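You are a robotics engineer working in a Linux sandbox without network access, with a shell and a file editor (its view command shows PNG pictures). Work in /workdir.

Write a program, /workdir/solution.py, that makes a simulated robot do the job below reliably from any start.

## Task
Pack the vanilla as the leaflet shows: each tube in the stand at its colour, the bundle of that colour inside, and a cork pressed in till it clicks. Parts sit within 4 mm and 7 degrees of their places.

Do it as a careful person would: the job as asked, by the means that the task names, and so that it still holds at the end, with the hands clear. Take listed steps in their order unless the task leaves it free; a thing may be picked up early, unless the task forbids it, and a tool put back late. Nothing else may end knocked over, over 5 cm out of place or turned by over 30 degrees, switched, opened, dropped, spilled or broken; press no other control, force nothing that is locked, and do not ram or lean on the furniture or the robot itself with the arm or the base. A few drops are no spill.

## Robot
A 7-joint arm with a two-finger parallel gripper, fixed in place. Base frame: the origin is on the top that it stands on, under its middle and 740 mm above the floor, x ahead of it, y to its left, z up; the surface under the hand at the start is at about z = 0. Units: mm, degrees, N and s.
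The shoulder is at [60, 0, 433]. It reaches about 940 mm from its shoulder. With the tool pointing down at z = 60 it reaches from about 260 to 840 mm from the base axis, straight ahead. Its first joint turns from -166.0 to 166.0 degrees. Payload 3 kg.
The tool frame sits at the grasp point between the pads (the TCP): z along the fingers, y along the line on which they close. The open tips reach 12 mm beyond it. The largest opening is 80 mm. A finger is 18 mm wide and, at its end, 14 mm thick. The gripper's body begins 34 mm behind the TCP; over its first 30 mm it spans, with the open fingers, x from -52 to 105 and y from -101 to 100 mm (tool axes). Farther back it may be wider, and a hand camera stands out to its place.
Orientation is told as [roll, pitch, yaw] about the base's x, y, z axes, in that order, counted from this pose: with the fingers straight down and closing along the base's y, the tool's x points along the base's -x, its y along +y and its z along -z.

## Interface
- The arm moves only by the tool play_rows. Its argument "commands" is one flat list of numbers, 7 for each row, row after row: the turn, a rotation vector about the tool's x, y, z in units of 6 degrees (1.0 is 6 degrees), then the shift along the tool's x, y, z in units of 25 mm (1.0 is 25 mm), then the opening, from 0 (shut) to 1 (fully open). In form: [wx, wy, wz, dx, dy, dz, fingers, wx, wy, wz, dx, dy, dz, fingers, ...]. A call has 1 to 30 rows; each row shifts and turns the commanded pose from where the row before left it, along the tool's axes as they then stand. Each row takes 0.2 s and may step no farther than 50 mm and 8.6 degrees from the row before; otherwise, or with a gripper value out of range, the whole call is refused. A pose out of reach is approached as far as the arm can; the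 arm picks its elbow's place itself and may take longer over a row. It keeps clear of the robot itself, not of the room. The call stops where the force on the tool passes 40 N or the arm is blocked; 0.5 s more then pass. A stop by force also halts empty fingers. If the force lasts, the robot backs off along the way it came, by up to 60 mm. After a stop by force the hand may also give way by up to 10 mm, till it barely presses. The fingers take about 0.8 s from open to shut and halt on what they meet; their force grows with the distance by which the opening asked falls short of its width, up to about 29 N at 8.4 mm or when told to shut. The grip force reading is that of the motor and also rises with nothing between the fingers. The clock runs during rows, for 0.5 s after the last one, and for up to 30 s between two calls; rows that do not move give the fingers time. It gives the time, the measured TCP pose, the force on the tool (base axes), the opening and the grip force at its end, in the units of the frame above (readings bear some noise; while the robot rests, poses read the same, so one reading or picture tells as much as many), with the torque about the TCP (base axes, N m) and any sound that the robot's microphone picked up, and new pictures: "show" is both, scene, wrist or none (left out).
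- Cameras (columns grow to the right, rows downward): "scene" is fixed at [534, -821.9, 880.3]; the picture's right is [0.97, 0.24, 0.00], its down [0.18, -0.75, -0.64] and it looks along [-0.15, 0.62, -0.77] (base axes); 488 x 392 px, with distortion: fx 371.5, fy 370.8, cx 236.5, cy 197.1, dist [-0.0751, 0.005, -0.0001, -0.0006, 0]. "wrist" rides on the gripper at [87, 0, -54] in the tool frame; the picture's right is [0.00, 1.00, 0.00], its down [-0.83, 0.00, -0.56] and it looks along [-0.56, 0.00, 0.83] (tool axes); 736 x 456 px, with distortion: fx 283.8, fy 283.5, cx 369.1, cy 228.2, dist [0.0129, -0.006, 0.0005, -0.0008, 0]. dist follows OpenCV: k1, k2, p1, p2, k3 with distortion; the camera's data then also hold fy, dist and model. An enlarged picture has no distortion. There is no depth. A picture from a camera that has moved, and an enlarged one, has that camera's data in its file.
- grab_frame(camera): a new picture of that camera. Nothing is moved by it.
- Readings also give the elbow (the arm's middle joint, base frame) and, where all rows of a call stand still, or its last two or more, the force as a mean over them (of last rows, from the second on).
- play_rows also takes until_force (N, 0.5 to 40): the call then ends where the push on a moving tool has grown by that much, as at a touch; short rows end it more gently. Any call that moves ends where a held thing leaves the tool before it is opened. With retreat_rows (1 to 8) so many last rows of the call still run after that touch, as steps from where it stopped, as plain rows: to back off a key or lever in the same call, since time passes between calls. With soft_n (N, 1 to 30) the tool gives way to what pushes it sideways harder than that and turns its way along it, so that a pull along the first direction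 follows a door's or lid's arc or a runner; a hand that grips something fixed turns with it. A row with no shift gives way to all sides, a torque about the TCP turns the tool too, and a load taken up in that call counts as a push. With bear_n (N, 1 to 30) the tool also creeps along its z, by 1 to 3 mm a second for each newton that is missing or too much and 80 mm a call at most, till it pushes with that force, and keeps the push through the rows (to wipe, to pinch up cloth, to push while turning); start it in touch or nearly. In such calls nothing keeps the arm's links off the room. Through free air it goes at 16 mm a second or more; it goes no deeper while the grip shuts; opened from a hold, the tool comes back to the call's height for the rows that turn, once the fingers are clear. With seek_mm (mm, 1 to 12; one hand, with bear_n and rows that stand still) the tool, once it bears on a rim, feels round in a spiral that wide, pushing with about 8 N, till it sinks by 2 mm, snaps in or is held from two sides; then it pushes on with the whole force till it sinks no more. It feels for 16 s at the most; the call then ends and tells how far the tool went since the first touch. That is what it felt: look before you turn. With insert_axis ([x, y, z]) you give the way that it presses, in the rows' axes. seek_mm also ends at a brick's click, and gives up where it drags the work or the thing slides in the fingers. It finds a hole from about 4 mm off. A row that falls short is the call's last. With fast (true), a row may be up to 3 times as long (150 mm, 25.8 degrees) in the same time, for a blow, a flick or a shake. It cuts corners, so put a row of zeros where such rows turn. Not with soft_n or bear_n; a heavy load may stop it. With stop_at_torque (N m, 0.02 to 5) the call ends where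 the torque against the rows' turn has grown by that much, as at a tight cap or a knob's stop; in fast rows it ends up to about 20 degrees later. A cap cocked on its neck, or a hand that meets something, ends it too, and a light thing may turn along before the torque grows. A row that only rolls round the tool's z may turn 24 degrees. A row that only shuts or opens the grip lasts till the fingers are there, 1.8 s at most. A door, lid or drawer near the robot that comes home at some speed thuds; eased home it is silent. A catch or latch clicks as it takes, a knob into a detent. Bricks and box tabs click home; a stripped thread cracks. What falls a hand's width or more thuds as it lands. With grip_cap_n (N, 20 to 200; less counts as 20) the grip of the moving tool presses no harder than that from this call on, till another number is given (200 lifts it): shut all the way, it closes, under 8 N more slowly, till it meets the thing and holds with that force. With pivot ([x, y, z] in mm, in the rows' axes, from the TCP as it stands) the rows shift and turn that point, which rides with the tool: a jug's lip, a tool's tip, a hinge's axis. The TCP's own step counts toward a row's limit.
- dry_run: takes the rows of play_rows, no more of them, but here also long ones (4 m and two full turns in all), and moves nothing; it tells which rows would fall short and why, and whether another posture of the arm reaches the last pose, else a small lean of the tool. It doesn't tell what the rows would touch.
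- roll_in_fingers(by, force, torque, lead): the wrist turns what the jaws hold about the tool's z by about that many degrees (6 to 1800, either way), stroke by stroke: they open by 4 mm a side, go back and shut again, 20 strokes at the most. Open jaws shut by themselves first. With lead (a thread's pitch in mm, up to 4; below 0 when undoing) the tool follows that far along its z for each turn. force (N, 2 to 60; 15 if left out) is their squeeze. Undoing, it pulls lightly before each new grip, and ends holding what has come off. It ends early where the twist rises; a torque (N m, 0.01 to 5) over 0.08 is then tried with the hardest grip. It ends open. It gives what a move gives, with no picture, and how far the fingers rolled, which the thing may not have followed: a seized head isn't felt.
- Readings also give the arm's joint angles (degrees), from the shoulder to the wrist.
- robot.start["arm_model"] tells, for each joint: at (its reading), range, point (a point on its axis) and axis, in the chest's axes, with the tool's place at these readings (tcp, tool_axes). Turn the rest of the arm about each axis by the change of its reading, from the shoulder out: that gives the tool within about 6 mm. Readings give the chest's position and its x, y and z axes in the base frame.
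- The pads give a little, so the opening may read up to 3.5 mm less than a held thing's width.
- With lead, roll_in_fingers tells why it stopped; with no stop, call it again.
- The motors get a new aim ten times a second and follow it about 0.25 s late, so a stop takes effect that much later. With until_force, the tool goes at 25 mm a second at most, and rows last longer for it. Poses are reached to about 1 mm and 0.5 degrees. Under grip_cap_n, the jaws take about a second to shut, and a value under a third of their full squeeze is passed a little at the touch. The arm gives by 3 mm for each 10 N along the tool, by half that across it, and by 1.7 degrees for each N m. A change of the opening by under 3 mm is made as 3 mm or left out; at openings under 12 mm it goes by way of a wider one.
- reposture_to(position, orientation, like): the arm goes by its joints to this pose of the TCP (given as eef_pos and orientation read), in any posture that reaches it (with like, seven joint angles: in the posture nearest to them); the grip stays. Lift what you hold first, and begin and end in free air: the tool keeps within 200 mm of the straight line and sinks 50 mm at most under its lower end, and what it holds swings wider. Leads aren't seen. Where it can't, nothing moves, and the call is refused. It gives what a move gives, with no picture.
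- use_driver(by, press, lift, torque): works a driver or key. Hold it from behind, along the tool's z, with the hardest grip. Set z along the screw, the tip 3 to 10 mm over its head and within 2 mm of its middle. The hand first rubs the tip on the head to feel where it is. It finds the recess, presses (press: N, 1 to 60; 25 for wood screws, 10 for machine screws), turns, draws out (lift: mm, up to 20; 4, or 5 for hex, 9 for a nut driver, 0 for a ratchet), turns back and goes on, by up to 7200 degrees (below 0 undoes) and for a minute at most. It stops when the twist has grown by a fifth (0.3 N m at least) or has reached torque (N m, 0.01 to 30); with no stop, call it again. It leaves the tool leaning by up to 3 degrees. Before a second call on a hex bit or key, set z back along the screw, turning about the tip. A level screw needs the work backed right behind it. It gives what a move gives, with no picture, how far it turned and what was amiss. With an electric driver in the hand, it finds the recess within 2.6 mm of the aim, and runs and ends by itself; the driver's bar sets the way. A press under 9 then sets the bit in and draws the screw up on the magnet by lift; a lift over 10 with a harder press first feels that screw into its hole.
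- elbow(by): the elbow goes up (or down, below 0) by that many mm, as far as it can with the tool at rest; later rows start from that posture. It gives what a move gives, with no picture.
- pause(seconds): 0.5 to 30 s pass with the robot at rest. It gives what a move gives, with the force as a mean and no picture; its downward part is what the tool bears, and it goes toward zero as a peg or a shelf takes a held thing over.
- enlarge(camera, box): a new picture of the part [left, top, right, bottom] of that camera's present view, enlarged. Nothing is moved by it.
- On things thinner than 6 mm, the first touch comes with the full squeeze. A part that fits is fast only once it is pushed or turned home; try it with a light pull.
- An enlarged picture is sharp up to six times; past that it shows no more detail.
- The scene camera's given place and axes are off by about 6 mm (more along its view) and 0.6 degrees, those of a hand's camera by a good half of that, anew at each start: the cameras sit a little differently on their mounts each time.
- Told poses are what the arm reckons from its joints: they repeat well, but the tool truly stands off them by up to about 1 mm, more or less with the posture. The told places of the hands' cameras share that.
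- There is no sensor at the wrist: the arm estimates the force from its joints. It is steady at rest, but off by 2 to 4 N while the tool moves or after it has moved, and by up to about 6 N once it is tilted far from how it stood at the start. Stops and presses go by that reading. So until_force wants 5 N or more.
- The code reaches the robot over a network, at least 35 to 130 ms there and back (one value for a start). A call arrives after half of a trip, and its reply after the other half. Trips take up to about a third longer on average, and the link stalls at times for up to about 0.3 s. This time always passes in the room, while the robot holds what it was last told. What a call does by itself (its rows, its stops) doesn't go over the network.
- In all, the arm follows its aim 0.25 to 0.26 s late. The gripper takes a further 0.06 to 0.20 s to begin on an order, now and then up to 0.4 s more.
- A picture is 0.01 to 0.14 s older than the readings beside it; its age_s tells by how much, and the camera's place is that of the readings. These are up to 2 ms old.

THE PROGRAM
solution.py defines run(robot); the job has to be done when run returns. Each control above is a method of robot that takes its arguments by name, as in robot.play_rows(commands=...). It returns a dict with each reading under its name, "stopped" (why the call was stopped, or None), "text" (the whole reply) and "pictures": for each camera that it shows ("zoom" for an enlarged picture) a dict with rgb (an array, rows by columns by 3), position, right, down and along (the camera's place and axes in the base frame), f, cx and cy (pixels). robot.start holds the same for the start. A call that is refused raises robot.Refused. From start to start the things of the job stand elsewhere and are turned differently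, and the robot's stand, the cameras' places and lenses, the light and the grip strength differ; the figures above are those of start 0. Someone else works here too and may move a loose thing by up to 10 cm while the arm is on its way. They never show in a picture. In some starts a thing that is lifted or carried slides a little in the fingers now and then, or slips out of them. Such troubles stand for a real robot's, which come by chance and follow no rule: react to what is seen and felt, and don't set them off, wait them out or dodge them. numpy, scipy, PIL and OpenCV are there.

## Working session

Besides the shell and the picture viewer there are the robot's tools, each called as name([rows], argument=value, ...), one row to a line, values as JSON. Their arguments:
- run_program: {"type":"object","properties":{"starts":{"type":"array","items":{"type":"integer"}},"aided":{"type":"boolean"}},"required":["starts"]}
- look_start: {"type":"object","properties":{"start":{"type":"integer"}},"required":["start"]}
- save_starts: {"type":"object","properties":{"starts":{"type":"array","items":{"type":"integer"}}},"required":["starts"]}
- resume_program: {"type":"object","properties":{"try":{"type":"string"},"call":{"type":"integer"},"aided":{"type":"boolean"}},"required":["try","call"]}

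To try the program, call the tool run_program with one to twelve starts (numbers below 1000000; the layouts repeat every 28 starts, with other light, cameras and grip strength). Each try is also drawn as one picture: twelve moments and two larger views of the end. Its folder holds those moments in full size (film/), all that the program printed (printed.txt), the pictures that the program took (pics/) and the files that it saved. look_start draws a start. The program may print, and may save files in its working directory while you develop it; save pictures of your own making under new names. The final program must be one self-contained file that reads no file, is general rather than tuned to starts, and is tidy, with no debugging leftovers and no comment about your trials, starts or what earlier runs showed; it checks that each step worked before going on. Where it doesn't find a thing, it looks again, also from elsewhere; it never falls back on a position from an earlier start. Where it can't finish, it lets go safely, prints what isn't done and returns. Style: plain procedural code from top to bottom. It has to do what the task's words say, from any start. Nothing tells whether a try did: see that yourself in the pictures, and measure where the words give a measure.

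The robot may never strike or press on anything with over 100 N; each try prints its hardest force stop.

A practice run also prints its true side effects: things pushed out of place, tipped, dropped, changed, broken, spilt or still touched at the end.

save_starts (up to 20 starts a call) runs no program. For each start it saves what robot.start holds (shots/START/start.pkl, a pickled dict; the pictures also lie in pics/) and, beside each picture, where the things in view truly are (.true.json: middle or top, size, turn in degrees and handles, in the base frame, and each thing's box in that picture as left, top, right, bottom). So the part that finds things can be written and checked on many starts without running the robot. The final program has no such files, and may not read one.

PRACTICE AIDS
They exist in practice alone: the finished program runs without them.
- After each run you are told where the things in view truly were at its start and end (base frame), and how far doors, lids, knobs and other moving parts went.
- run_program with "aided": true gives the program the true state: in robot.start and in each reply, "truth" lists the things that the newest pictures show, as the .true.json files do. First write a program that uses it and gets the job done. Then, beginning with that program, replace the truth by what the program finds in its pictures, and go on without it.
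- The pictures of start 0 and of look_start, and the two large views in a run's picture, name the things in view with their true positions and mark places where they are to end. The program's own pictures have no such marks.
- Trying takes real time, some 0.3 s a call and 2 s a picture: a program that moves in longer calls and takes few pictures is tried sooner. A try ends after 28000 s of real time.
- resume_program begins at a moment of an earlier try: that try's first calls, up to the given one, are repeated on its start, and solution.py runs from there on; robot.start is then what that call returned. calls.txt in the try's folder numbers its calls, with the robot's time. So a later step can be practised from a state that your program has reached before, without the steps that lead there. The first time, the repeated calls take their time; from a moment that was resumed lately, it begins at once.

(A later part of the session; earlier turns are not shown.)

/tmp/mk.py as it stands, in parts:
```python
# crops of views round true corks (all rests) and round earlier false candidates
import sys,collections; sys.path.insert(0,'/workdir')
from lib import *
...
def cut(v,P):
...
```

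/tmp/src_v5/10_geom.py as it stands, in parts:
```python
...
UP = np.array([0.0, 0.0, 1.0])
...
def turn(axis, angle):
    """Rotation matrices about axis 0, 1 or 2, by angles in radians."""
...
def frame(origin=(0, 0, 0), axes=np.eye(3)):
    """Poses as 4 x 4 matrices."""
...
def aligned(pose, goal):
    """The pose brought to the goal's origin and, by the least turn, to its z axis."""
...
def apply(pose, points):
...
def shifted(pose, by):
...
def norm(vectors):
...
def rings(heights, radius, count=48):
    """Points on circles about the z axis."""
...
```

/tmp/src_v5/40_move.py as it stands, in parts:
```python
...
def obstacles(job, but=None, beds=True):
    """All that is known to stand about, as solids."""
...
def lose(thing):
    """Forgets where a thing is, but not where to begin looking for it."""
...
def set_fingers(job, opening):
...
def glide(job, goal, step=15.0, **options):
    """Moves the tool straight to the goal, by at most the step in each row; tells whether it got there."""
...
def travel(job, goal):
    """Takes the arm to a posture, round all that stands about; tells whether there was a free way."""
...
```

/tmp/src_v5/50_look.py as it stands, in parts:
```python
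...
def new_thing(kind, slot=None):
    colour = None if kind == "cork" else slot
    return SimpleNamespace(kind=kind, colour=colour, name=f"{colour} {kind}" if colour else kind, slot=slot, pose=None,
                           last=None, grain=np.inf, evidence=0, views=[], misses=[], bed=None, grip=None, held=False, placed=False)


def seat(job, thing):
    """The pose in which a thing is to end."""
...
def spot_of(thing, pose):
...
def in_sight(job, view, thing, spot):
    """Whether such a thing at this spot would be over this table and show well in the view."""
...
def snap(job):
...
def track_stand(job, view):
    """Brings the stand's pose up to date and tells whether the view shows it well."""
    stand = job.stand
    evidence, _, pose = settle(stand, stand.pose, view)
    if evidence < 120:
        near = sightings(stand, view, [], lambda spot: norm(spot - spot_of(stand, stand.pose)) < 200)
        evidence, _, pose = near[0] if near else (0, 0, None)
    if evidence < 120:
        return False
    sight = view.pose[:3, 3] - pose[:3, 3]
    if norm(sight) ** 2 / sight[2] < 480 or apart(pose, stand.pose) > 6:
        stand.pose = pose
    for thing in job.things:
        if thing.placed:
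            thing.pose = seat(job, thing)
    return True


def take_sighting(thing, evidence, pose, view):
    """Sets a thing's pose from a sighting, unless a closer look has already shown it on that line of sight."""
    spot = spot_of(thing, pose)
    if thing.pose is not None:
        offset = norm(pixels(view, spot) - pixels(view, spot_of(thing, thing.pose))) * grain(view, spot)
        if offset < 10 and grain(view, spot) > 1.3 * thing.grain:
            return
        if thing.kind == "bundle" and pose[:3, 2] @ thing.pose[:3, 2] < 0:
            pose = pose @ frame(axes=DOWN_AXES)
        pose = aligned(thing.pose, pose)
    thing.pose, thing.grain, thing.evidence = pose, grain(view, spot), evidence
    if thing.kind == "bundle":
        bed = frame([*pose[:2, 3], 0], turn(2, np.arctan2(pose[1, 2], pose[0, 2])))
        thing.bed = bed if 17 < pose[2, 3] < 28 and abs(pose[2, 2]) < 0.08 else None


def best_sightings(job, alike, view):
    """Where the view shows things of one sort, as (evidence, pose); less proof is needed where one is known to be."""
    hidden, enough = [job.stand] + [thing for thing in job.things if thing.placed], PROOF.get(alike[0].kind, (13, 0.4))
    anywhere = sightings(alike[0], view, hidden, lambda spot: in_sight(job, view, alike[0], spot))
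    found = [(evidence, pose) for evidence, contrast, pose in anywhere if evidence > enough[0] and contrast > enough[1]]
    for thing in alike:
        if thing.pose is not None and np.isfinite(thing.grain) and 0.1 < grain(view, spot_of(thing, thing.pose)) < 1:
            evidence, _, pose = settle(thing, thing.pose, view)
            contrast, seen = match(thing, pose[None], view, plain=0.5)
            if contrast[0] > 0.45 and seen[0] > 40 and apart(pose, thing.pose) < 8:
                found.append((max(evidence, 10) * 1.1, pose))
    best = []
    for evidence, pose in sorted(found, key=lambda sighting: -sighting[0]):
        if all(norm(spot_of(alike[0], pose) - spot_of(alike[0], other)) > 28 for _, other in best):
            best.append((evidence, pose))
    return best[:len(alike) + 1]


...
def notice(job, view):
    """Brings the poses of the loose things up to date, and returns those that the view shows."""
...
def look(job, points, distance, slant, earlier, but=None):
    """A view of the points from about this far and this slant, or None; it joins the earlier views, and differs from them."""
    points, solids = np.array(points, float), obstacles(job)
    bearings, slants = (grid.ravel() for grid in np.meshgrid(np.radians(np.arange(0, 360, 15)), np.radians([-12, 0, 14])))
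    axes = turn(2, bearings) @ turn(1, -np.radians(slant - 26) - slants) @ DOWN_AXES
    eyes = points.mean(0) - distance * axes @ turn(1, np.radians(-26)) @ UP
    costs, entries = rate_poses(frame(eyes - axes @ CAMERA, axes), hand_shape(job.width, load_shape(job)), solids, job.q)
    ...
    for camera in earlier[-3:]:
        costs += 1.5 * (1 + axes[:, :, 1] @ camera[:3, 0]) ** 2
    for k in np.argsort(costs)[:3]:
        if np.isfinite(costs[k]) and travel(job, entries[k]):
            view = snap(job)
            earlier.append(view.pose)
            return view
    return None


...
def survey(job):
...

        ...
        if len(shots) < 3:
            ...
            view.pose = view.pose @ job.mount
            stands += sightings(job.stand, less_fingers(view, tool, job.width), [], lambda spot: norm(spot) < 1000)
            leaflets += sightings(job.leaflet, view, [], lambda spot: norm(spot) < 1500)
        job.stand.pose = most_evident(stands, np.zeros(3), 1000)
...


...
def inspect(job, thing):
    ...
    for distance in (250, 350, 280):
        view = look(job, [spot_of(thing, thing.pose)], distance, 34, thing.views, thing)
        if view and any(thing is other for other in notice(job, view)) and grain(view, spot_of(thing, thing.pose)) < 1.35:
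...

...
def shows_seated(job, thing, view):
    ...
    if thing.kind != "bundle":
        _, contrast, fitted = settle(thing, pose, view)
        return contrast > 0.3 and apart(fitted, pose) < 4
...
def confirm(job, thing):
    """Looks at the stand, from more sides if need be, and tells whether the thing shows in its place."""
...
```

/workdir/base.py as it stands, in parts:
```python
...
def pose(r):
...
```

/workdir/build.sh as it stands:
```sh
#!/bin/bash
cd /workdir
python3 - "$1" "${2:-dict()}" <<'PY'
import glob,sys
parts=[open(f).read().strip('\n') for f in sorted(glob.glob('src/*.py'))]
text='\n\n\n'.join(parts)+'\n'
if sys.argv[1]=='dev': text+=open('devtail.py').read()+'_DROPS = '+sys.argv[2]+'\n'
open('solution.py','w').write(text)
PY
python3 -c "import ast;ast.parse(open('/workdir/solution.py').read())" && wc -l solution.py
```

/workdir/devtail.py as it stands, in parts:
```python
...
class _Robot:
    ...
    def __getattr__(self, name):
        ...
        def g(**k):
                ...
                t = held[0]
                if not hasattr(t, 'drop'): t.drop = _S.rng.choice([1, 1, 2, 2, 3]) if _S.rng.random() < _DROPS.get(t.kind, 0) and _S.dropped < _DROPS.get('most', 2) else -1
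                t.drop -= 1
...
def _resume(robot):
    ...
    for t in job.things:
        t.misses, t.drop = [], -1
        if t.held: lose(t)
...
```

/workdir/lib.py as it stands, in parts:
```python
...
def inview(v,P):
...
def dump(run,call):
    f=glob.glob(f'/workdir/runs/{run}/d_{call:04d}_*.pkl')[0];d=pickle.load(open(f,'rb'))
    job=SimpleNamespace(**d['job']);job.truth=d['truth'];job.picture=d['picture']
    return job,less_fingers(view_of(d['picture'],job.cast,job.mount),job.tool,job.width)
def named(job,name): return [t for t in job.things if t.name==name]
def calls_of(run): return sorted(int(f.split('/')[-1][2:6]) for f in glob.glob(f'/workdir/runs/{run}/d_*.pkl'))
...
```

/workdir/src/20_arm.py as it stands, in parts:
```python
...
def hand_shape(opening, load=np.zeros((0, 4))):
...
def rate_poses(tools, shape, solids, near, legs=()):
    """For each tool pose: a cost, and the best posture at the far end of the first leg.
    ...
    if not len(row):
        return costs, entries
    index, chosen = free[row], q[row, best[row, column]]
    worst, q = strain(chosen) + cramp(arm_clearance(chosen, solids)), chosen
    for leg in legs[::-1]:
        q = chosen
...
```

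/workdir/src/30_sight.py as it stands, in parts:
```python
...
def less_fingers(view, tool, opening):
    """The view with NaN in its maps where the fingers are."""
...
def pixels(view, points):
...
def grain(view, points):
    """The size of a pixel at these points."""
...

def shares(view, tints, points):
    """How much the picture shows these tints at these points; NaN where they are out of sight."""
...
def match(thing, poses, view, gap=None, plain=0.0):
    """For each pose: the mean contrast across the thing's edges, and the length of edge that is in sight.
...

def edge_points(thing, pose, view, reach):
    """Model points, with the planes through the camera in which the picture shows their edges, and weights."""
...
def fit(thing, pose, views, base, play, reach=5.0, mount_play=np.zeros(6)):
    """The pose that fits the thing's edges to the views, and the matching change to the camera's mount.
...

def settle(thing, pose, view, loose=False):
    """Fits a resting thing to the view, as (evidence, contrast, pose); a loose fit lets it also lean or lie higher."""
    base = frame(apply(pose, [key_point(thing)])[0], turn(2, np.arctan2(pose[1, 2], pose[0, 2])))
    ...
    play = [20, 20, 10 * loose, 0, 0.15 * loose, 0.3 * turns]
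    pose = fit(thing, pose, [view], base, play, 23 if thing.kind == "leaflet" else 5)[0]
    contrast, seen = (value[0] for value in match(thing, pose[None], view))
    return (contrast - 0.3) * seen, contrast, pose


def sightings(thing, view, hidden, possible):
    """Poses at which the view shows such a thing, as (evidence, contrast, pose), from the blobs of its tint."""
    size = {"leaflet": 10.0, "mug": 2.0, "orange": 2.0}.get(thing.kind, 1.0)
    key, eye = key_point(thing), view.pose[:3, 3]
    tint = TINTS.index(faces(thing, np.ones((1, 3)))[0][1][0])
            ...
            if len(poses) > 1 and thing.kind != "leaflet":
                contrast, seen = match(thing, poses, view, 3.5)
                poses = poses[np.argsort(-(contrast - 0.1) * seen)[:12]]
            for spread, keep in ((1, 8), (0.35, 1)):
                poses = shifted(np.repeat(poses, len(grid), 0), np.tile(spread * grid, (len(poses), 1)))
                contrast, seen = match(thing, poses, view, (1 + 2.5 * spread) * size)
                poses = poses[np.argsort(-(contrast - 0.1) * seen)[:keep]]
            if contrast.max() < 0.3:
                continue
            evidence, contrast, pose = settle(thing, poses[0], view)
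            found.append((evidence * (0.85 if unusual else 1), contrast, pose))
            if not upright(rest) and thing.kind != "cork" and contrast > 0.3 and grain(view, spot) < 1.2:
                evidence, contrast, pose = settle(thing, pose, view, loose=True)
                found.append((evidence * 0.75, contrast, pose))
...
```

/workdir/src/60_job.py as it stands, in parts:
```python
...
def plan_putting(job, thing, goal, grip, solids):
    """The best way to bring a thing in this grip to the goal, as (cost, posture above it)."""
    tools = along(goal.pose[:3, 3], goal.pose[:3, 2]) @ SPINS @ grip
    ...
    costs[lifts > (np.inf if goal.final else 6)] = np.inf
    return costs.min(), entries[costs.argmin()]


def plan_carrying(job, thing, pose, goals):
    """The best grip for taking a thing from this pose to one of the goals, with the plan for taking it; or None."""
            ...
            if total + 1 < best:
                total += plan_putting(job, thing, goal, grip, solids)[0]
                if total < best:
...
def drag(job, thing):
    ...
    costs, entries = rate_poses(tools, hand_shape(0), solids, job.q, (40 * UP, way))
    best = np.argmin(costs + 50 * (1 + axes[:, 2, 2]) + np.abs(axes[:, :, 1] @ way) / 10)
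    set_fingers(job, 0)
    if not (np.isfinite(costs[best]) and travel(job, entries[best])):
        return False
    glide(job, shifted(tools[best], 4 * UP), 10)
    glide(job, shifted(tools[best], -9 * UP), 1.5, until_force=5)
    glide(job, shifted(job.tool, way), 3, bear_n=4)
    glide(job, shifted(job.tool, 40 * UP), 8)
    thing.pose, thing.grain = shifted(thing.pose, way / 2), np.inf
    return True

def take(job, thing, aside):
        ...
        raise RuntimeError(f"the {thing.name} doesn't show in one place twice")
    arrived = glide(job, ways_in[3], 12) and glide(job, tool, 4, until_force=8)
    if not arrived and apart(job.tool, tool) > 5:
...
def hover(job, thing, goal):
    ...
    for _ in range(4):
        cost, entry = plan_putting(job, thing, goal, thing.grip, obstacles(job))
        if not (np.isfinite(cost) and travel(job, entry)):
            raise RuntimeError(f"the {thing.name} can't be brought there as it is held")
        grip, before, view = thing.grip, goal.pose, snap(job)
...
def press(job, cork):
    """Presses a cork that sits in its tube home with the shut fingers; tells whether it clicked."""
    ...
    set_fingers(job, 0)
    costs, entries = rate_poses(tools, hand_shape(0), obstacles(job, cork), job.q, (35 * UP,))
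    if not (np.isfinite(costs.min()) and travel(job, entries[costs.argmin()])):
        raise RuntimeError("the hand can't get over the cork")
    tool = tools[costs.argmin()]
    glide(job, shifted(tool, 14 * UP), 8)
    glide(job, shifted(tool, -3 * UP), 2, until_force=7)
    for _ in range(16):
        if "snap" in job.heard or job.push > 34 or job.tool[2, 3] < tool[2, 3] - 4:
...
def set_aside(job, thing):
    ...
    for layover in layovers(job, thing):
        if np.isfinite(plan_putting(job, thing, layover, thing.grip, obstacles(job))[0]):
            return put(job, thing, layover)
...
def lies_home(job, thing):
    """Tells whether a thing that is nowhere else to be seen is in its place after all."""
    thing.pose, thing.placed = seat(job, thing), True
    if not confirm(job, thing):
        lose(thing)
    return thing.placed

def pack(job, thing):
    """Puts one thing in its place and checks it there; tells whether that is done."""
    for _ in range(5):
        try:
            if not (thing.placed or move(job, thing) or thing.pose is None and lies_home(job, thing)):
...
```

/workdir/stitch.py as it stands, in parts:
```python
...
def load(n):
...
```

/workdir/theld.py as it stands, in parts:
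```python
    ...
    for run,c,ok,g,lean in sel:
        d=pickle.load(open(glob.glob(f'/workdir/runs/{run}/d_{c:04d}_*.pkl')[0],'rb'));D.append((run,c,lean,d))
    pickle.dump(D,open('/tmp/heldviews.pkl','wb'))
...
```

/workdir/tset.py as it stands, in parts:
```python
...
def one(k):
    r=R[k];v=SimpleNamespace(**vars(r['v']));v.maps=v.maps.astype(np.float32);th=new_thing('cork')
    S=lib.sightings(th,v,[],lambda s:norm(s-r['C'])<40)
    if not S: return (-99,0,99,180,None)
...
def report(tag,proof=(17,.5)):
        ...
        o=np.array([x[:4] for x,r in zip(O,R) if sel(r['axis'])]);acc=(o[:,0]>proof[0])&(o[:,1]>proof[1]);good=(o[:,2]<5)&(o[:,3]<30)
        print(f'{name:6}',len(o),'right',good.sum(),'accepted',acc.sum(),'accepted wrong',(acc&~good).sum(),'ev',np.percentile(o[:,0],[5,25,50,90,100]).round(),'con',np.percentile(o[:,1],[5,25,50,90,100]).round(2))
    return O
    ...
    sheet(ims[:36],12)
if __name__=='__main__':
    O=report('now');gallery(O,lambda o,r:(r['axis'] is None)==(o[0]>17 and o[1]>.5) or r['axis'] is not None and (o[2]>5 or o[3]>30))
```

```bash
cd /workdir; export OMP_NUM_THREADS=1 OPENBLAS_NUM_THREADS=1; python3 - <<'E'
def sub(f,a,b):
    s=open(f).read(); assert s.count(a)==1,(f,a,s.count(a)); open(f,'w').write(s.replace(a,b))
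f='src/40_move.py'
open(f,'a').write('''

def travel_to_best(job, costs, entries):
    """Takes the arm to a posture of low cost to which there is a free way, and returns its index; None if there is none."""
    for k in np.argsort(costs)[[0, 1, 3, 7]]:
        if np.isfinite(costs[k]) and travel(job, entries[k]):
            return k
    return None
''')
f='src/50_look.py'
sub(f,'''    for k in np.argsort(costs)[:3]:
        if np.isfinite(costs[k]) and travel(job, entries[k]):
            view = snap(job)
            earlier.append(view.pose)
            return view
    return None
''','''    if travel_to_best(job, costs, entries) is None:
        return None
    view = snap(job)
    earlier.append(view.pose)
    return view
''')
f='src/60_job.py'
sub(f,'''    """The best way to bring a thing in this grip to the goal, as (cost, posture above it)."""''','''    """The ways to bring a thing in this grip to the goal, as their costs and the postures above it."""''')
sub(f,'''    return costs.min(), entries[costs.argmin()]


def plan_carrying''','''    return costs, entries


def plan_carrying''')
sub(f,'''total += plan_putting(job, thing, goal, grip, solids)[0]''','''total += plan_putting(job, thing, goal, grip, solids)[0].min()''')
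sub(f,'''        cost, entry = plan_putting(job, thing, goal, thing.grip, obstacles(job))
        if not (np.isfinite(cost) and travel(job, entry)):
''','''        if travel_to_best(job, *plan_putting(job, thing, goal, thing.grip, obstacles(job))) is None:
''')
sub(f,'''if np.isfinite(plan_putting(job, thing, layover, thing.grip, obstacles(job))[0]):''','''if np.isfinite(plan_putting(job, thing, layover, thing.grip, obstacles(job))[0]).any():''')
sub(f,'''    best = np.argmin(costs + 50 * (1 + axes[:, 2, 2]) + np.abs(axes[:, :, 1] @ way) / 10)
    set_fingers(job, 0)
    if not (np.isfinite(costs[best]) and travel(job, entries[best])):
        return False
''','''    set_fingers(job, 0)
    best = travel_to_best(job, costs + 50 * (1 + axes[:, 2, 2]) + np.abs(axes[:, :, 1] @ way) / 10, entries)
    if best is None:
        return False
''')
sub(f,'''    costs, entries = rate_poses(tools, hand_shape(0), obstacles(job, cork), job.q, (35 * UP,))
    if not (np.isfinite(costs.min()) and travel(job, entries[costs.argmin()])):
        raise RuntimeError("the hand can't get over the cork")
    tool = tools[costs.argmin()]
''','''    best = travel_to_best(job, *rate_poses(tools, hand_shape(0), obstacles(job, cork), job.q, (35 * UP,)))
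    if best is None:
        raise RuntimeError("the hand can't get over the cork")
    tool = tools[best]
''')
E
cat > /tmp/d.py <<'E'
# groups of successive views of the same resting cork
import sys,collections; sys.path.insert(0,'/workdir')
from lib import *
src=open('/tmp/mk.py').read();exec(src[src.index('def cut'):src.index('LY=')])
G=collections.defaultdict(list)
for run in ('017_start12','017_start13','017_start14','019_start15','019_start18','019_start2','021_start63','021_start65'):
    for c in calls_of(run)[3:]:
        d=pickle.load(open(glob.glob(f'runs/{run}/d_{c:04d}_*')[0],'rb'))
        if any(t.held for t in d['job']['things']): continue
        for t in d['truth']:
            if 'cork' in t['name'] and t['centre'][2]<40 and t['tilt']>10: G[(run,t['tilt'],tuple(t['centre']))].append(c)
out=[]
for (r,tilt,C),cs in G.items():
    if len(cs)<3 and tilt>170 or len(cs)<2: continue
    C=np.array(C);V=[]
    for c in cs[:20]:
        job,v=dump(r,c)
        if inview(v,C) and grain(v,C)<1.45 and np.isfinite(shares(v,0,C+rings([0],22,8))).all() and in_sight(job,v,new_thing('cork'),C): V.append((c,cut(v,C),v))
    if len(V)<2: continue
    th=new_thing('cork');poses=frame(C,turn(2,np.radians(np.arange(0,360,4)))@turn(1,np.radians(tilt)))@frame([0,0,-13.5])
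    sc=sum(np.prod(match(th,poses,v,1.5,0.4),0) for c,_,v in V)
    out.append(dict(run=r,C=C,axis=poses[sc.argmax()][:3,2],cs=[c for c,_,_ in V][:10],V=[a for _,a,_ in V][:10]));print(r,tilt,len(V),end=' | ')
pickle.dump(out,open('/tmp/groups.pkl','wb'))
E
timeout 500 python3 /tmp/d.py
```

```text
017_start12 116 3 | 017_start12 180 5 | 017_start12 64 2 | 017_start13 83 13 | 017_start13 180 2 | 017_start13 180 2 | 017_start13 64 3 | 017_start14 180 3 | 017_start14 180 3 | 017_start14 90 4 | 019_start15 180 3 | 019_start15 64 7 | 019_start18 180 3 | 019_start18 64 2 | 019_start2 64 2 | 019_start2 69 3 | 019_start2 64 6 | 021_start65 64 6 | 021_start65 64 7 | 021_start65 64 12 | 
```

```bash
cd /workdir; export OMP_NUM_THREADS=1 OPENBLAS_NUM_THREADS=1; python3 - <<'E'
def sub(f,a,b,n=1):
    s=open(f).read(); assert s.count(a)==n,(f,a,s.count(a)); open(f,'w').write(s.replace(a,b))
f='src/30_sight.py'
sub(f,'''def edge_points(''','''def weigh(thing, poses, views, bar, gap=None):
    """For each pose, as means over the views: the evidence, which is contrast above the bar times length, and the contrast."""
    contrast, seen = np.swapaxes([match(thing, poses, view, gap) for view in views], 0, 1)
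    return ((contrast - bar) * seen).mean(0), contrast.mean(0)


def edge_points(''')
sub(f,'''def settle(thing, pose, view, loose=False):
    """Fits a resting thing to the view,''','''def settle(thing, pose, views, loose=False):
    """Fits a resting thing to the views,''')
sub(f,'''    pose = fit(thing, pose, [view], base, play, 23 if thing.kind == "leaflet" else 5)[0]
    contrast, seen = (value[0] for value in match(thing, pose[None], view))
    return (contrast - 0.3) * seen, contrast, pose
''','''    pose = fit(thing, pose, views, base, play, 23 if thing.kind == "leaflet" else 5)[0]
    return *np.ravel(weigh(thing, pose[None], views, 0.3)), pose
''')
sub(f,'''def sightings(thing, view, hidden, possible):
    """Poses at which the view shows such a thing, as (evidence, contrast, pose), from the blobs of its tint."""
    size = {"leaflet": 10.0, "mug": 2.0, "orange": 2.0}.get(thing.kind, 1.0)
''','''def sightings(thing, views, hidden, possible):
    """Poses at which the views show such a thing, as (evidence, contrast, pose), from the blobs of its tint in the last one."""
    view, size = views[-1], {"leaflet": 10.0, "mug": 2.0, "orange": 2.0}.get(thing.kind, 1.0)
''')
sub(f,'''                contrast, seen = match(thing, poses, view, 3.5)
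                poses = poses[np.argsort(-(contrast - 0.1) * seen)[:12]]
''','''                poses = poses[np.argsort(-weigh(thing, poses, views, 0.1, 3.5)[0])[:12]]
''')
sub(f,'''                contrast, seen = match(thing, poses, view, (1 + 2.5 * spread) * size)
                poses = poses[np.argsort(-(contrast - 0.1) * seen)[:keep]]
''','''                evidence, contrast = weigh(thing, poses, views, 0.1, (1 + 2.5 * spread) * size)
                poses = poses[np.argsort(-evidence)[:keep]]
''')
sub(f,'settle(thing, poses[0], view)','settle(thing, poses[0], views)')
sub(f,'settle(thing, pose, view, loose=True)','settle(thing, pose, views, loose=True)')
f='src/50_look.py'
sub(f,'settle(stand, stand.pose, view)','settle(stand, stand.pose, [view])')
sub(f,'sightings(stand, view, []','sightings(stand, [view], []')
sub(f,'sightings(alike[0], view, hidden','sightings(alike[0], [view], hidden')
sub(f,'settle(thing, thing.pose, view)','settle(thing, thing.pose, [view])')
sub(f,'sightings(job.stand, less_fingers(view, tool, job.width), []','sightings(job.stand, [less_fingers(view, tool, job.width)], []')
sub(f,'sightings(job.leaflet, view, []','sightings(job.leaflet, [view], []')
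sub(f,'settle(thing, pose, view)','settle(thing, pose, [view])')
sub('tset.py','lib.sightings(th,v,','lib.sightings(th,[v],')
E
cat > tgroup.py <<'E'
import sys; sys.path.insert(0,'/workdir')
import lib
from lib import *
from multiprocessing import Pool
G=pickle.load(open('/tmp/groups.pkl','rb'))
for g in G:
    for v in g['V']: v.maps=v.maps.astype(np.float32)
def one(a):
    k,i,n=a;g=G[k];th=new_thing('cork');S=lib.sightings(th,g['V'][max(0,i+1-n):i+1],[],lambda s:norm(s-g['C'])<40)
    if not S: return -99,0,99,180
    e,c,p=S[0];return e,c,norm(apply(p,[[0,0,13.5]])[0]-g['C']),np.degrees(np.arccos(np.clip(p[:3,2]@g['axis'],-1,1)))
def report(ns=(1,2,3)):
  for n in ns:
    A=[(k,i,n) for k,g in enumerate(G) for i in range(1,len(g['V']))]
    with Pool(2) as p: o=np.array(p.map(one,A))
    good=(o[:,2]<4)&(o[:,3]<25);acc=(o[:,0]>17)&(o[:,1]>.5)
    print(n,len(o),'right',good.sum(),'accepted',acc.sum(),'ev',np.percentile(o[:,0],[5,25,50]).round(),'wrong:',[(G[k]['run'][9:],G[k]['cs'][i],int(x[2]),int(x[3])) for (k,i,_),x,g in zip(A,o,good) if not g])
if __name__=='__main__': report()
E
time timeout 500 python3 tgroup.py
```

```text
1 66 right 40 accepted 45 ev [ 9. 15. 24.] wrong: [('12', 476, 11, 178), ('12', 481, 3, 26), ('13', 339, 11, 138), ('14', 595, 3, 25), ('15', 445, 2, 26), ('15', 451, 6, 26), ('15', 462, 6, 64), ('2', 497, 4, 21), ('2', 500, 4, 21), ('2', 599, 3, 26), ('2', 610, 4, 64), ('65', 334, 5, 32), ('65', 342, 5, 32), ('65', 352, 17, 153), ('65', 375, 5, 26), ('65', 379, 6, 64), ('65', 387, 10, 151), ('65', 406, 5, 26), ('65', 432, 7, 29), ('65', 436, 5, 55), ('65', 442, 7, 128), ('65', 448, 5, 64), ('65', 453, 6, 26), ('65', 463, 14, 146), ('65', 470, 11, 128), ('65', 477, 7, 69)]
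2 66 right 58 accepted 40 ev [10. 14. 20.] wrong: [('12', 476, 4, 58), ('12', 481, 11, 177), ('15', 475, 6, 26), ('2', 500, 4, 21), ('65', 375, 11, 151), ('65', 453, 6, 26), ('65', 470, 7, 31), ('65', 477, 6, 113)]
3 66 right 59 accepted 37 ev [ 9. 14. 18.] wrong: [('12', 476, 4, 58), ('12', 481, 3, 26), ('13', 352, 9, 170), ('2', 500, 4, 21), ('2', 610, 15, 149), ('65', 375, 11, 151), ('65', 459, 6, 26)]
real	0m39.568s
user	1m14.219s
sys	0m0.579s
```

```bash
cd /workdir; export OMP_NUM_THREADS=1 OPENBLAS_NUM_THREADS=1; python3 - <<'E'
def sub(f,a,b,n=1):
    s=open(f).read(); assert s.count(a)==n,(f,a,s.count(a)); open(f,'w').write(s.replace(a,b))
f='src/30_sight.py'
sub(f,'''def shares(view, tints, points):''','''def cut_out(view, spot):
    """The part of a view round a spot."""
    (left, top), (right, bottom) = np.maximum(0, pixels(view, spot) + np.array([[-70], [70]]) / grain(view, spot)).astype(int)
    maps, planes = (stack[:, top:bottom, left:right].copy() for stack in (view.maps, view.planes))
    return SimpleNamespace(pose=view.pose, f=view.f, centre=view.centre - [left, top], maps=maps, planes=planes)


def shares(view, tints, points):''')
f='src/50_look.py'
sub(f,'''    return SimpleNamespace(kind=kind, colour=colour, name=f"{colour} {kind}" if colour else kind, slot=slot, pose=None,
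                           last=None, grain=np.inf, evidence=0, views=[], misses=[], bed=None, grip=None, held=False, placed=False)
''','''    return SimpleNamespace(kind=kind, colour=colour, name=f"{colour} {kind}" if colour else kind, slot=slot,
                           pose=None, last=None, grain=np.inf, evidence=0, shown=None, cameras=[], misses=[],
                           bed=None, grip=None, held=False, placed=False)
''')
sub(f,'thing.views','thing.cameras')
sub(f,'''    """Sets a thing's pose from a sighting, unless a closer look has already shown it on that line of sight."""
''','''    """Sets a thing's pose from a sighting, unless a closer look has already shown it on that line of sight.

    One view leaves it open how a toppled cork lies, so the view before is used as well."""
''')
sub(f,'''        pose = aligned(thing.pose, pose)
    thing.pose, thing.grain, thing.evidence = pose, grain(view, spot), evidence
    if thing.kind == "bundle":
''','''        if thing.shown and offset < 20 and min(pose[2, 2], thing.pose[2, 2]) < 0.97:
            both = sightings(thing, [thing.shown, view], [], lambda other: norm(other - spot) < 40)
            pose = both[0][2] if both else pose
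        pose = aligned(thing.pose, pose)
    thing.pose, thing.grain, thing.evidence = pose, grain(view, spot), evidence
    if thing.kind == "cork":
        thing.shown = cut_out(view, spot)
    if thing.kind == "bundle":
''')
sub(f,'''    for thing in alike:
        if thing.pose is not None and np.isfinite(thing.grain) and 0.1 < grain(view, spot_of(thing, thing.pose)) < 1:
            evidence, _, pose = settle(thing, thing.pose, [view])
''','''    for thing in [thing for thing in alike if thing.pose is not None]:
        spot = spot_of(thing, thing.pose)
        if thing.kind == "cork" and thing.pose[2, 2] < 0.97:
            found += [(evidence, pose) for evidence, _, pose in anywhere if evidence > 8 and norm(spot_of(thing, pose) - spot) < 20]
        if np.isfinite(thing.grain) and 0.1 < grain(view, spot) < 1:
            evidence, _, pose = settle(thing, thing.pose, [view])
''')
f='src/60_job.py'
sub(f,'''    thing.pose, thing.grain = shifted(thing.pose, way / 2), np.inf
''','''    thing.pose, thing.grain, thing.shown = shifted(thing.pose, way / 2), np.inf, None
''')
sub(f,'''    arrived = glide(job, ways_in[3], 12)''','''    thing.shown = None
    arrived = glide(job, ways_in[3], 12)''')
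sub('lib.py',"job.picture=d['picture']\n","job.picture=d['picture']\n    for t in job.things: vars(t).setdefault('shown',None);vars(t).setdefault('misses',[]);vars(t).setdefault('cameras',[])\n")
sub('devtail.py',"t.misses, t.drop = [], -1","t.misses, t.drop, t.shown, t.cameras = [], -1, None, []")
E
cat > /tmp/e.py <<'E'
import sys; sys.path.insert(0,'/workdir')
from lib import *
for run,a,b in (('021_start65',318,353),('021_start65',368,407),('021_start65',424,489),('019_start15',436,476),('019_start2',585,611)):
    J=None;s=''
    for c in [c for c in calls_of(run) if a<=c<=b]:
        job,v=dump(run,c)
        if J is None: J=job
        T=[t for t in job.truth if 'cork' in t['name'] and t['tilt']>10 and t['centre'][2]<40]
        seen=notice(J,v)
        if T:
            C=np.array(T[0]['centre']);m=[t for t in seen if t.kind=='cork' and norm(spot_of(t,t.pose)-C)<40]
            s+=f" {c}:"+(f"t{np.degrees(np.arccos(m[0].pose[2,2].clip(-1,1))):.0f},d{norm(apply(m[0].pose,[[0,0,13.5]])[0]-C):.0f}" if m else '-')
    print(run,s)
E
timeout 500 python3 /tmp/e.py
```

```text
021_start65  320:- 327:- 334:- 337:t65,d4 342:t65,d2 347:t65,d2 352:t65,d0
021_start65  370:- 375:t90,d5 379:t65,d1 382:t65,d1 387:t65,d1 391:t65,d1 396:t65,d1 406:t65,d1
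021_start65  425:t65,d7 432:- 436:t65,d1 442:t65,d0 448:t65,d1 453:t90,d6 459:t90,d6 463:t65,d0 470:t90,d8 477:t90,d8 482:t65,d2 488:t65,d1
019_start15  440:t180,d4 445:t65,d1 451:t65,d1 455:t65,d1 462:t65,d1 470:t65,d1 475:t65,d1
019_start2  589:t65,d2 593:t65,d2 599:t65,d2 603:t65,d2 606:t65,d2 610:t65,d2
```

```bash
cd /workdir; python3 - <<'E'
def sub(f,a,b,n=1):
    s=open(f).read(); assert s.count(a)==n,(f,a,s.count(a)); open(f,'w').write(s.replace(a,b))
f='src/60_job.py'
sub(f,'''    glide(job, shifted(tool, 14 * UP), 8)
    glide(job, shifted(tool, -3 * UP), 2, until_force=7)
''','''    glide(job, shifted(tool, -3 * UP), 2, until_force=7)
''')
sub(f,'''    """Tells whether a thing that is nowhere else to be seen is in its place after all."""
    thing.pose, thing.placed = seat(job, thing), True
    if not confirm(job, thing):
        lose(thing)
''','''    """Tells whether a thing that is nowhere else to be seen is in its place after all; a cork is also felt for."""
    thing.pose, thing.placed = seat(job, thing), True
    if not (confirm(job, thing) or thing.kind == "cork" and press(job, thing)):
        lose(thing)
''')
sub(f,'''tells whether that is done."""
''','''tells whether that is done."""
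    job.heard = ""
''')
sub('devtail.py','_S.rng.choice([1, 1, 2, 2, 3])','_S.rng.choice([1, 2, 2, 3, 3, 4, 5])')
E
./build.sh dev "dict(tube=.12,bundle=.1,cork=.2,most=2,limit=2200)"
```

```text
1525 solution.py
```

run_program(starts=[67,68,69,70,73,75,76], aided=true)

```text
start 67: the program ran to its end; ended at 747 s after 427 calls; force stops 0; side effects: none; picture: runs/022_start67/film.png
truly, at the start (base frame, mm): vanilla stand middle [557.0, 99.0, 17.0], turned 153.0 degrees; red label tube middle [785.0, 295.0, 75.0], turned 116.0 degrees; red tied vanilla bundle middle [418.0, -126.0, 22.0], turned -135.0 degrees; yellow label tube middle [689.0, 421.0, 75.0], turned 70.0 degrees; yellow tied vanilla bundle middle [492.0, -53.0, 22.0], turned -135.0 degrees; green label tube middle [679.0, 324.0, 75.0], turned -79.0 degrees; green tied vanilla bundle middle [382.0, -163.0, 22.0], turned -135.0 degrees; blue label tube middle [808.0, 195.0, 75.0], turned 115.0 degrees; blue tied vanilla bundle middle [455.0, -89.0, 22.0], turned -135.0 degrees; cork stopper middle [618.0, 225.0, 13.0], turned -40.0 degrees; cork stopper middle [436.0, 330.0, 13.0], turned -100.0 degrees; cork stopper middle [239.0, -14.0, 13.0], turned -93.0 degrees; cork stopper middle [324.0, 204.0, 13.0], turned 148.0 degrees; drying rest middle [437.0, -108.0, 7.0], turned -135.0 degrees; vanilla leaflet middle [805.0, -28.0, 133.0], turned -135.0 degrees
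truly, at the end (base frame, mm): vanilla stand middle [558.0, 99.0, 17.0], turned 153.0 degrees; red label tube middle [646.0, 55.0, 83.0], turned 108.0 degrees; red tied vanilla bundle middle [646.0, 53.0, 77.0], turned -35.0 degrees; yellow label tube middle [588.0, 85.0, 83.0], turned 59.0 degrees; yellow tied vanilla bundle middle [588.0, 83.0, 77.0], turned -48.0 degrees; green label tube middle [528.0, 114.0, 83.0], turned -79.0 degrees; green tied vanilla bundle middle [528.0, 116.0, 77.0], turned 56.0 degrees; blue label tube middle [469.0, 144.0, 83.0], turned 151.0 degrees; blue tied vanilla bundle middle [470.0, 142.0, 77.0], turned -50.0 degrees; cork stopper middle [469.0, 144.0, 159.0], turned -38.0 degrees; cork stopper middle [588.0, 85.0, 159.0], turned -136.0 degrees; cork stopper middle [528.0, 114.0, 159.0], turned 159.0 degrees; cork stopper middle [646.0, 55.0, 159.0], turned 137.0 degrees; vanilla leaflet middle [805.0, -28.0, 133.0], turned -135.0 degrees; drying rest middle [437.0, -108.0, 7.0], turned -135.0 degrees
All four tubes are in the stand, filled and corked.
clock 746.9 calls 427 pictures 63 MB 440

start 68: the program ran to its end; ended at 1171 s after 680 calls; force stops 0; side effects: none; picture: runs/022_start68/film.png
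truly, at the start (base frame, mm): vanilla stand middle [328.0, -218.0, 17.0], turned 88.0 degrees; red label tube middle [459.0, 55.0, 75.0], turned -23.0 degrees; red tied vanilla bundle middle [352.0, -544.0, 22.0], turned -64.0 degrees; yellow label tube middle [273.0, 48.0, 75.0], turned -144.0 degrees; yellow tied vanilla bundle middle [307.0, -451.0, 22.0], turned -64.0 degrees; green label tube middle [223.0, -56.0, 75.0], turned -84.0 degrees; green tied vanilla bundle middle [375.0, -591.0, 22.0], turned -64.0 degrees; blue label tube middle [384.0, 134.0, 75.0], turned 151.0 degrees; blue tied vanilla bundle middle [330.0, -498.0, 22.0], turned -64.0 degrees; cork stopper middle [200.0, -335.0, 13.0], turned 68.0 degrees; cork stopper middle [110.0, -558.0, 13.0], turned -89.0 degrees; cork stopper middle [111.0, -223.0, 13.0], turned 78.0 degrees; cork stopper middle [114.0, -712.0, 13.0], turned 97.0 degrees
truly, at the end (base frame, mm): vanilla stand middle [329.0, -218.0, 17.0], turned 88.0 degrees; red label tube middle [324.0, -317.0, 83.0], turned -82.0 degrees; red tied vanilla bundle middle [324.0, -316.0, 77.0], turned -154.0 degrees; yellow label tube middle [327.0, -252.0, 83.0], turned -24.0 degrees; yellow tied vanilla bundle middle [328.0, -252.0, 77.0], turned -173.0 degrees; green label tube middle [329.0, -186.0, 83.0], turned 120.0 degrees; green tied vanilla bundle middle [330.0, -184.0, 77.0], turned -150.0 degrees; blue label tube middle [332.0, -119.0, 83.0], turned 79.0 degrees; blue tied vanilla bundle middle [333.0, -118.0, 77.0], turned -150.0 degrees; cork stopper middle [324.0, -317.0, 159.0], turned 69.0 degrees; cork stopper middle [327.0, -252.0, 159.0], turned -79.0 degrees; cork stopper middle [329.0, -186.0, 159.0],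 turned 162.0 degrees; cork stopper middle [332.0, -119.0, 159.0], turned 110.0 degrees; vanilla leaflet middle [581.0, -352.0, 133.0], turned -85.0 degrees; drying rest middle [341.0, -521.0, 7.0], turned -64.0 degrees
drop yellow tube [364.0, -30.0, 188.0]
Setback: the yellow tube slipped out of the fingers.
drop red bundle [324.0, -325.0, 365.0]
Setback: the red bundle slipped out of the fingers.
Setback: a move was refused: it found no way there; nothing moved.
Setback: the red bundle is nowhere to be seen.
All four tubes are in the stand, filled and corked.
clock 1170.8 calls 674 pictures 107 MB 440

start 69: the program ran to its end; ended at 981 s after 591 calls; force stops 0; side effects: none; picture: runs/022_start69/film.png
truly, at the start (base frame, mm): vanilla stand middle [300.0, 233.0, 17.0], turned -138.0 degrees; red label tube middle [165.0, 412.0, 75.0], turned 170.0 degrees; red tied vanilla bundle middle [582.0, 247.0, 22.0], turned 0.0 degrees; yellow label tube middle [22.0, 308.0, 75.0], turned 174.0 degrees; yellow tied vanilla bundle middle [478.0, 248.0, 22.0], turned 0.0 degrees; green label tube middle [92.0, 294.0, 75.0], turned -83.0 degrees; green tied vanilla bundle middle [634.0, 247.0, 22.0], turned 0.0 degrees; blue label tube middle [13.0, 462.0, 75.0], turned 129.0 degrees; blue tied vanilla bundle middle [530.0, 247.0, 22.0], turned 0.0 degrees; cork stopper middle [582.0, 365.0, 13.0], turned -127.0 degrees; cork stopper middle [791.0, 88.0, 13.0], turned 65.0 degrees; cork stopper middle [564.0, 92.0, 13.0], turned 92.0 degrees; cork stopper middle [812.0, 299.0, 13.0], turned 142.0 degrees; vanilla leaflet middle [361.0, 568.0, 133.0], turned -2.0 degrees; mug middle [-170.0, 590.0, 48.0], turned 150.0 degrees
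truly, at the end (base frame, mm): vanilla stand middle [300.0, 233.0, 17.0], turned -138.0 degrees; red label tube middle [373.0, 300.0, 83.0], turned 134.0 degrees; red tied vanilla bundle middle [374.0, 299.0, 77.0], turned -78.0 degrees; yellow label tube middle [325.0, 255.0, 83.0], turned -94.0 degrees; yellow tied vanilla bundle middle [325.0, 255.0, 77.0], turned -77.0 degrees; green label tube middle [276.0, 210.0, 83.0], turned -155.0 degrees; green tied vanilla bundle middle [277.0, 211.0, 77.0], turned 102.0 degrees; blue label tube middle [228.0, 166.0, 83.0], turned 141.0 degrees; blue tied vanilla bundle middle [228.0, 165.0, 77.0], turned 162.0 degrees; cork stopper middle [276.0, 210.0, 159.0], turned -139.0 degrees; cork stopper middle [325.0, 255.0, 159.0], turned 102.0 degrees; cork stopper middle [228.0, 166.0, 159.0], turned 103.0 degrees; cork stopper middle [373.0, 300.0, 159.0], turned -98.0 degrees; vanilla leaflet middle [361.0, 568.0, 133.0], turned -2.0 degrees; drying rest middle [556.0, 247.0, 7.0], turned 0.0 degrees
drop yellow tube [166.0, 380.0, 326.0]
Setback: the yellow tube slipped out of the fingers.
drop cork [276.0, 210.0, 213.0]
Setback: the cork slipped out of the fingers.
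Setback: the cork is nowhere to be seen.
All four tubes are in the stand, filled and corked.
clock 981.2 calls 591 pictures 91 MB 440

start 70: the program ran to its end; ended at 675 s after 423 calls; force stops 0; side effects: none; picture: runs/022_start70/film.png
truly, at the start (base frame, mm): vanilla stand middle [271.0, -368.0, 17.0], turned 3.0 degrees; red label tube middle [298.0, -111.0, 75.0], turned -18.0 degrees; red tied vanilla bundle middle [295.0, -745.0, 22.0], turned -112.0 degrees; yellow label tube middle [96.0, -216.0, 75.0], turned -12.0 degrees; yellow tied vanilla bundle middle [334.0, -648.0, 22.0], turned -112.0 degrees; green label tube middle [245.0, -265.0, 75.0], turned 169.0 degrees; green tied vanilla bundle middle [276.0, -793.0, 22.0], turned -112.0 degrees; blue label tube middle [391.0, -250.0, 75.0], turned 140.0 degrees; blue tied vanilla bundle middle [314.0, -696.0, 22.0], turned -112.0 degrees; cork stopper middle [163.0, -536.0, 13.0], turned 62.0 degrees; cork stopper middle [295.0, -494.0, 13.0], turned -11.0 degrees; cork stopper middle [105.0, -558.0, 13.0], turned -8.0 degrees; cork stopper middle [40.0, -690.0, 13.0], turned -9.0 degrees; vanilla leaflet middle [537.0, -396.0, 133.0], turned -92.0 degrees
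truly, at the end (base frame, mm): vanilla stand middle [271.0, -368.0, 17.0], turned 3.0 degrees; red label tube middle [172.0, -373.0, 83.0], turned 163.0 degrees; red tied vanilla bundle middle [171.0, -371.0, 77.0], turned -172.0 degrees; yellow label tube middle [238.0, -370.0, 83.0], turned 144.0 degrees; yellow tied vanilla bundle middle [236.0, -369.0, 77.0], turned 129.0 degrees; green label tube middle [304.0, -367.0, 83.0], turned -167.0 degrees; green tied vanilla bundle middle [304.0, -366.0, 77.0], turned -174.0 degrees; blue label tube middle [369.0, -363.0, 83.0], turned 164.0 degrees; blue tied vanilla bundle middle [369.0, -363.0, 77.0], turned 152.0 degrees; cork stopper middle [304.0, -367.0, 159.0], turned 75.0 degrees; cork stopper middle [172.0, -373.0, 159.0], turned -23.0 degrees; cork stopper middle [238.0, -370.0, 159.0], turned 4.0 degrees; cork stopper middle [369.0, -363.0, 159.0], turned 39.0 degrees; vanilla leaflet middle [537.0, -396.0, 133.0], turned -92.0 degrees; drying rest middle [305.0, -720.0, 7.0], turned -112.0 degrees
Setback: the yellow bundle slipped out of the fingers.
All four tubes are in the stand, filled and corked.
clock 675.4 calls 422 pictures 63 MB 440

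start 73: the program ran to its end; ended at 1455 s after 763 calls; force stops 0; side effects: none; picture: runs/022_start73/film.png
truly, at the start (base frame, mm): vanilla stand middle [444.0, -86.0, 17.0], turned 49.0 degrees; red label tube middle [490.0, 121.0, 75.0], turned -20.0 degrees; red tied vanilla bundle middle [673.0, -270.0, 22.0], turned -61.0 degrees; yellow label tube middle [256.0, 72.0, 75.0], turned 118.0 degrees; yellow tied vanilla bundle middle [622.0, -179.0, 22.0], turned -61.0 degrees; green label tube middle [303.0, -56.0, 75.0], turned -93.0 degrees; green tied vanilla bundle middle [698.0, -315.0, 22.0], turned -61.0 degrees; blue label tube middle [288.0, 140.0, 75.0], turned 169.0 degrees; blue tied vanilla bundle middle [647.0, -224.0, 22.0], turned -61.0 degrees; cork stopper middle [747.0, -144.0, 13.0], turned -166.0 degrees; cork stopper middle [587.0, -363.0, 13.0], turned 77.0 degrees; cork stopper middle [516.0, -169.0, 13.0], turned -36.0 degrees; cork stopper middle [764.0, -362.0, 13.0], turned -53.0 degrees; vanilla leaflet middle [697.0, 141.0, 133.0], turned -45.0 degrees
truly, at the end (base frame, mm): vanilla stand middle [444.0, -86.0, 17.0], turned 49.0 degrees; red label tube middle [379.0, -161.0, 83.0], turned -68.0 degrees; red tied vanilla bundle middle [378.0, -160.0, 77.0], turned -102.0 degrees; yellow label tube middle [423.0, -110.0, 83.0], turned 142.0 degrees; yellow tied vanilla bundle middle [541.0, -63.0, 8.0], turned -36.0 degrees; green label tube middle [466.0, -61.0, 83.0], turned 4.0 degrees; green tied vanilla bundle middle [466.0, -62.0, 77.0], turned 66.0 degrees; blue label tube middle [510.0, -11.0, 83.0], turned -143.0 degrees; blue tied vanilla bundle middle [509.0, -12.0, 77.0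], turned -173.0 degrees; cork stopper middle [379.0, -161.0, 159.0], turned -178.0 degrees; cork stopper middle [466.0, -61.0, 159.0], turned 102.0 degrees; cork stopper middle [516.0, -169.0, 13.0], turned -36.0 degrees; cork stopper middle [510.0, -11.0, 159.0], turned -19.0 degrees; drying rest middle [660.0, -247.0, 7.0], turned -61.0 degrees; vanilla leaflet middle [697.0, 141.0, 133.0], turned -45.0 degrees
drop yellow bundle [552.0, -212.0, 364.0]
Setback: the yellow bundle slipped out of the fingers.
Setback: the yellow bundle had to be freed first.
Setback: the yellow bundle had to be freed first.
Setback: the yellow bundle had to be freed first.
Setback: the yellow bundle had to be freed first.
Setback: the yellow bundle had to be freed first.
Setback: the yellow bundle had to be freed first.
Setback: the yellow bundle had to be freed first.
Setback: the yellow bundle had to be freed first.
Setback: the yellow bundle had to be freed first.
Setback: the yellow bundle had to be freed first.
Setback: the yellow bundle had to be freed first.
Setback: the yellow bundle had to be freed first.
Setback: the yellow bundle had to be freed first.
drop cork [466.0, -61.0, 213.0]
Setback: the cork slipped out of the fingers.
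Setback: the hand can't get at the yellow bundle.
Setback: the cork had to be freed first.
Setback: the cork is nowhere to be seen.
Not done: the bundle at yellow.
Not done: the cork at yellow.
clock 1454.4 calls 762 pictures 102 MB 440

start 75: the program ran to its end; ended at 856 s after 518 calls; force stops 0; side effects: none; picture: runs/022_start75/film.png
truly, at the start (base frame, mm): vanilla stand middle [575.0, 213.0, 17.0], turned -36.0 degrees; red label tube middle [817.0, 211.0, 75.0], turned -124.0 degrees; red tied vanilla bundle middle [463.0, -103.0, 22.0], turned -133.0 degrees; yellow label tube middle [692.0, 431.0, 75.0], turned -58.0 degrees; yellow tied vanilla bundle middle [534.0, -27.0, 22.0], turned -133.0 degrees; green label tube middle [761.0, 352.0, 75.0], turned -26.0 degrees; green tied vanilla bundle middle [428.0, -140.0, 22.0], turned -133.0 degrees; blue label tube middle [874.0, 375.0, 75.0], turned 155.0 degrees; blue tied vanilla bundle middle [499.0, -65.0, 22.0], turned -133.0 degrees; cork stopper middle [336.0, 159.0, 13.0], turned 108.0 degrees; cork stopper middle [697.0, 47.0, 13.0], turned -43.0 degrees; cork stopper middle [293.0, -28.0, 13.0], turned -38.0 degrees; cork stopper middle [251.0, 265.0, 13.0], turned -51.0 degrees; drying rest middle [481.0, -84.0, 7.0], turned -133.0 degrees; vanilla leaflet middle [805.0, -28.0, 133.0], turned -135.0 degrees
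truly, at the end (base frame, mm): vanilla stand middle [575.0, 213.0, 17.0], turned -36.0 degrees; red label tube middle [495.0, 271.0, 83.0], turned -113.0 degrees; red tied vanilla bundle middle [496.0, 273.0, 77.0], turned 104.0 degrees; yellow label tube middle [548.0, 233.0, 83.0], turned -34.0 degrees; yellow tied vanilla bundle middle [548.0, 232.0, 77.0], turned 17.0 degrees; green label tube middle [602.0, 195.0, 83.0], turned -75.0 degrees; green tied vanilla bundle middle [602.0, 194.0, 77.0], turned 90.0 degrees; blue label tube middle [656.0, 155.0, 83.0], turned 168.0 degrees; blue tied vanilla bundle middle [655.0, 156.0, 77.0], turned -150.0 degrees; cork stopper middle [548.0, 233.0, 159.0], turned 121.0 degrees; cork stopper middle [656.0, 155.0, 159.0], turned -28.0 degrees; cork stopper middle [602.0, 195.0, 159.0], turned -110.0 degrees; cork stopper middle [495.0, 271.0, 159.0], turned -63.0 degrees; vanilla leaflet middle [805.0, -28.0, 133.0], turned -135.0 degrees; drying rest middle [481.0, -84.0, 7.0], turned -133.0 degrees
drop blue tube [791.0, 491.0, 496.0]
Setback: the blue tube slipped out of the fingers.
drop green bundle [452.0, -163.0, 171.0]
Setback: the green bundle slipped out of the fingers.
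Setback: the cork had to be freed first.
All four tubes are in the stand, filled and corked.
clock 856.2 calls 518 pictures 73 MB 440

start 76: the program ran to its end; ended at 761 s after 462 calls; force stops 0; side effects: none; picture: runs/022_start76/film.png
truly, at the start (base frame, mm): vanilla stand middle [300.0, 255.0, 17.0], turned -81.0 degrees; red label tube middle [133.0, 364.0, 75.0], turned 69.0 degrees; red tied vanilla bundle middle [709.0, 343.0, 22.0], turned 1.0 degrees; yellow label tube middle [58.0, 338.0, 75.0], turned 116.0 degrees; yellow tied vanilla bundle middle [605.0, 341.0, 22.0], turned 1.0 degrees; green label tube middle [168.0, 215.0, 75.0], turned 25.0 degrees; green tied vanilla bundle middle [761.0, 344.0, 22.0], turned 1.0 degrees; blue label tube middle [-14.0, 445.0, 75.0], turned -29.0 degrees; blue tied vanilla bundle middle [657.0, 342.0, 22.0], turned 1.0 degrees; cork stopper middle [536.0, -1.0, 13.0], turned -137.0 degrees; cork stopper middle [643.0, 440.0, 13.0], turned 87.0 degrees; cork stopper middle [436.0, 321.0, 13.0], turned -87.0 degrees; cork stopper middle [646.0, 192.0, 13.0], turned 112.0 degrees; vanilla leaflet middle [348.0, 588.0, 133.0], turned -1.0 degrees; drying rest middle [683.0, 343.0, 7.0], turned 1.0 degrees
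truly, at the end (base frame, mm): vanilla stand middle [300.0, 255.0, 17.0], turned -81.0 degrees; red label tube middle [285.0, 353.0, 83.0], turned 44.0 degrees; red tied vanilla bundle middle [286.0, 353.0, 77.0], turned -78.0 degrees; yellow label tube middle [295.0, 287.0, 83.0], turned 92.0 degrees; yellow tied vanilla bundle middle [297.0, 287.0, 77.0], turned -78.0 degrees; green label tube middle [305.0, 223.0, 83.0], turned 37.0 degrees; green tied vanilla bundle middle [305.0, 222.0, 77.0], turned -78.0 degrees; blue label tube middle [315.0, 157.0, 83.0], turned -149.0 degrees; blue tied vanilla bundle middle [314.0, 157.0, 77.0], turned -90.0 degrees; cork stopper middle [315.0, 157.0, 159.0], turned 127.0 degrees; cork stopper middle [305.0, 223.0, 159.0], turned 87.0 degrees; cork stopper middle [285.0, 353.0, 159.0], turned -51.0 degrees; cork stopper middle [295.0, 287.0, 159.0], turned 148.0 degrees; vanilla leaflet middle [348.0, 588.0, 133.0], turned -1.0 degrees
Setback: the green tube isn't where it was.
All four tubes are in the stand, filled and corked.
clock 761.3 calls 462 pictures 64 MB 440
```

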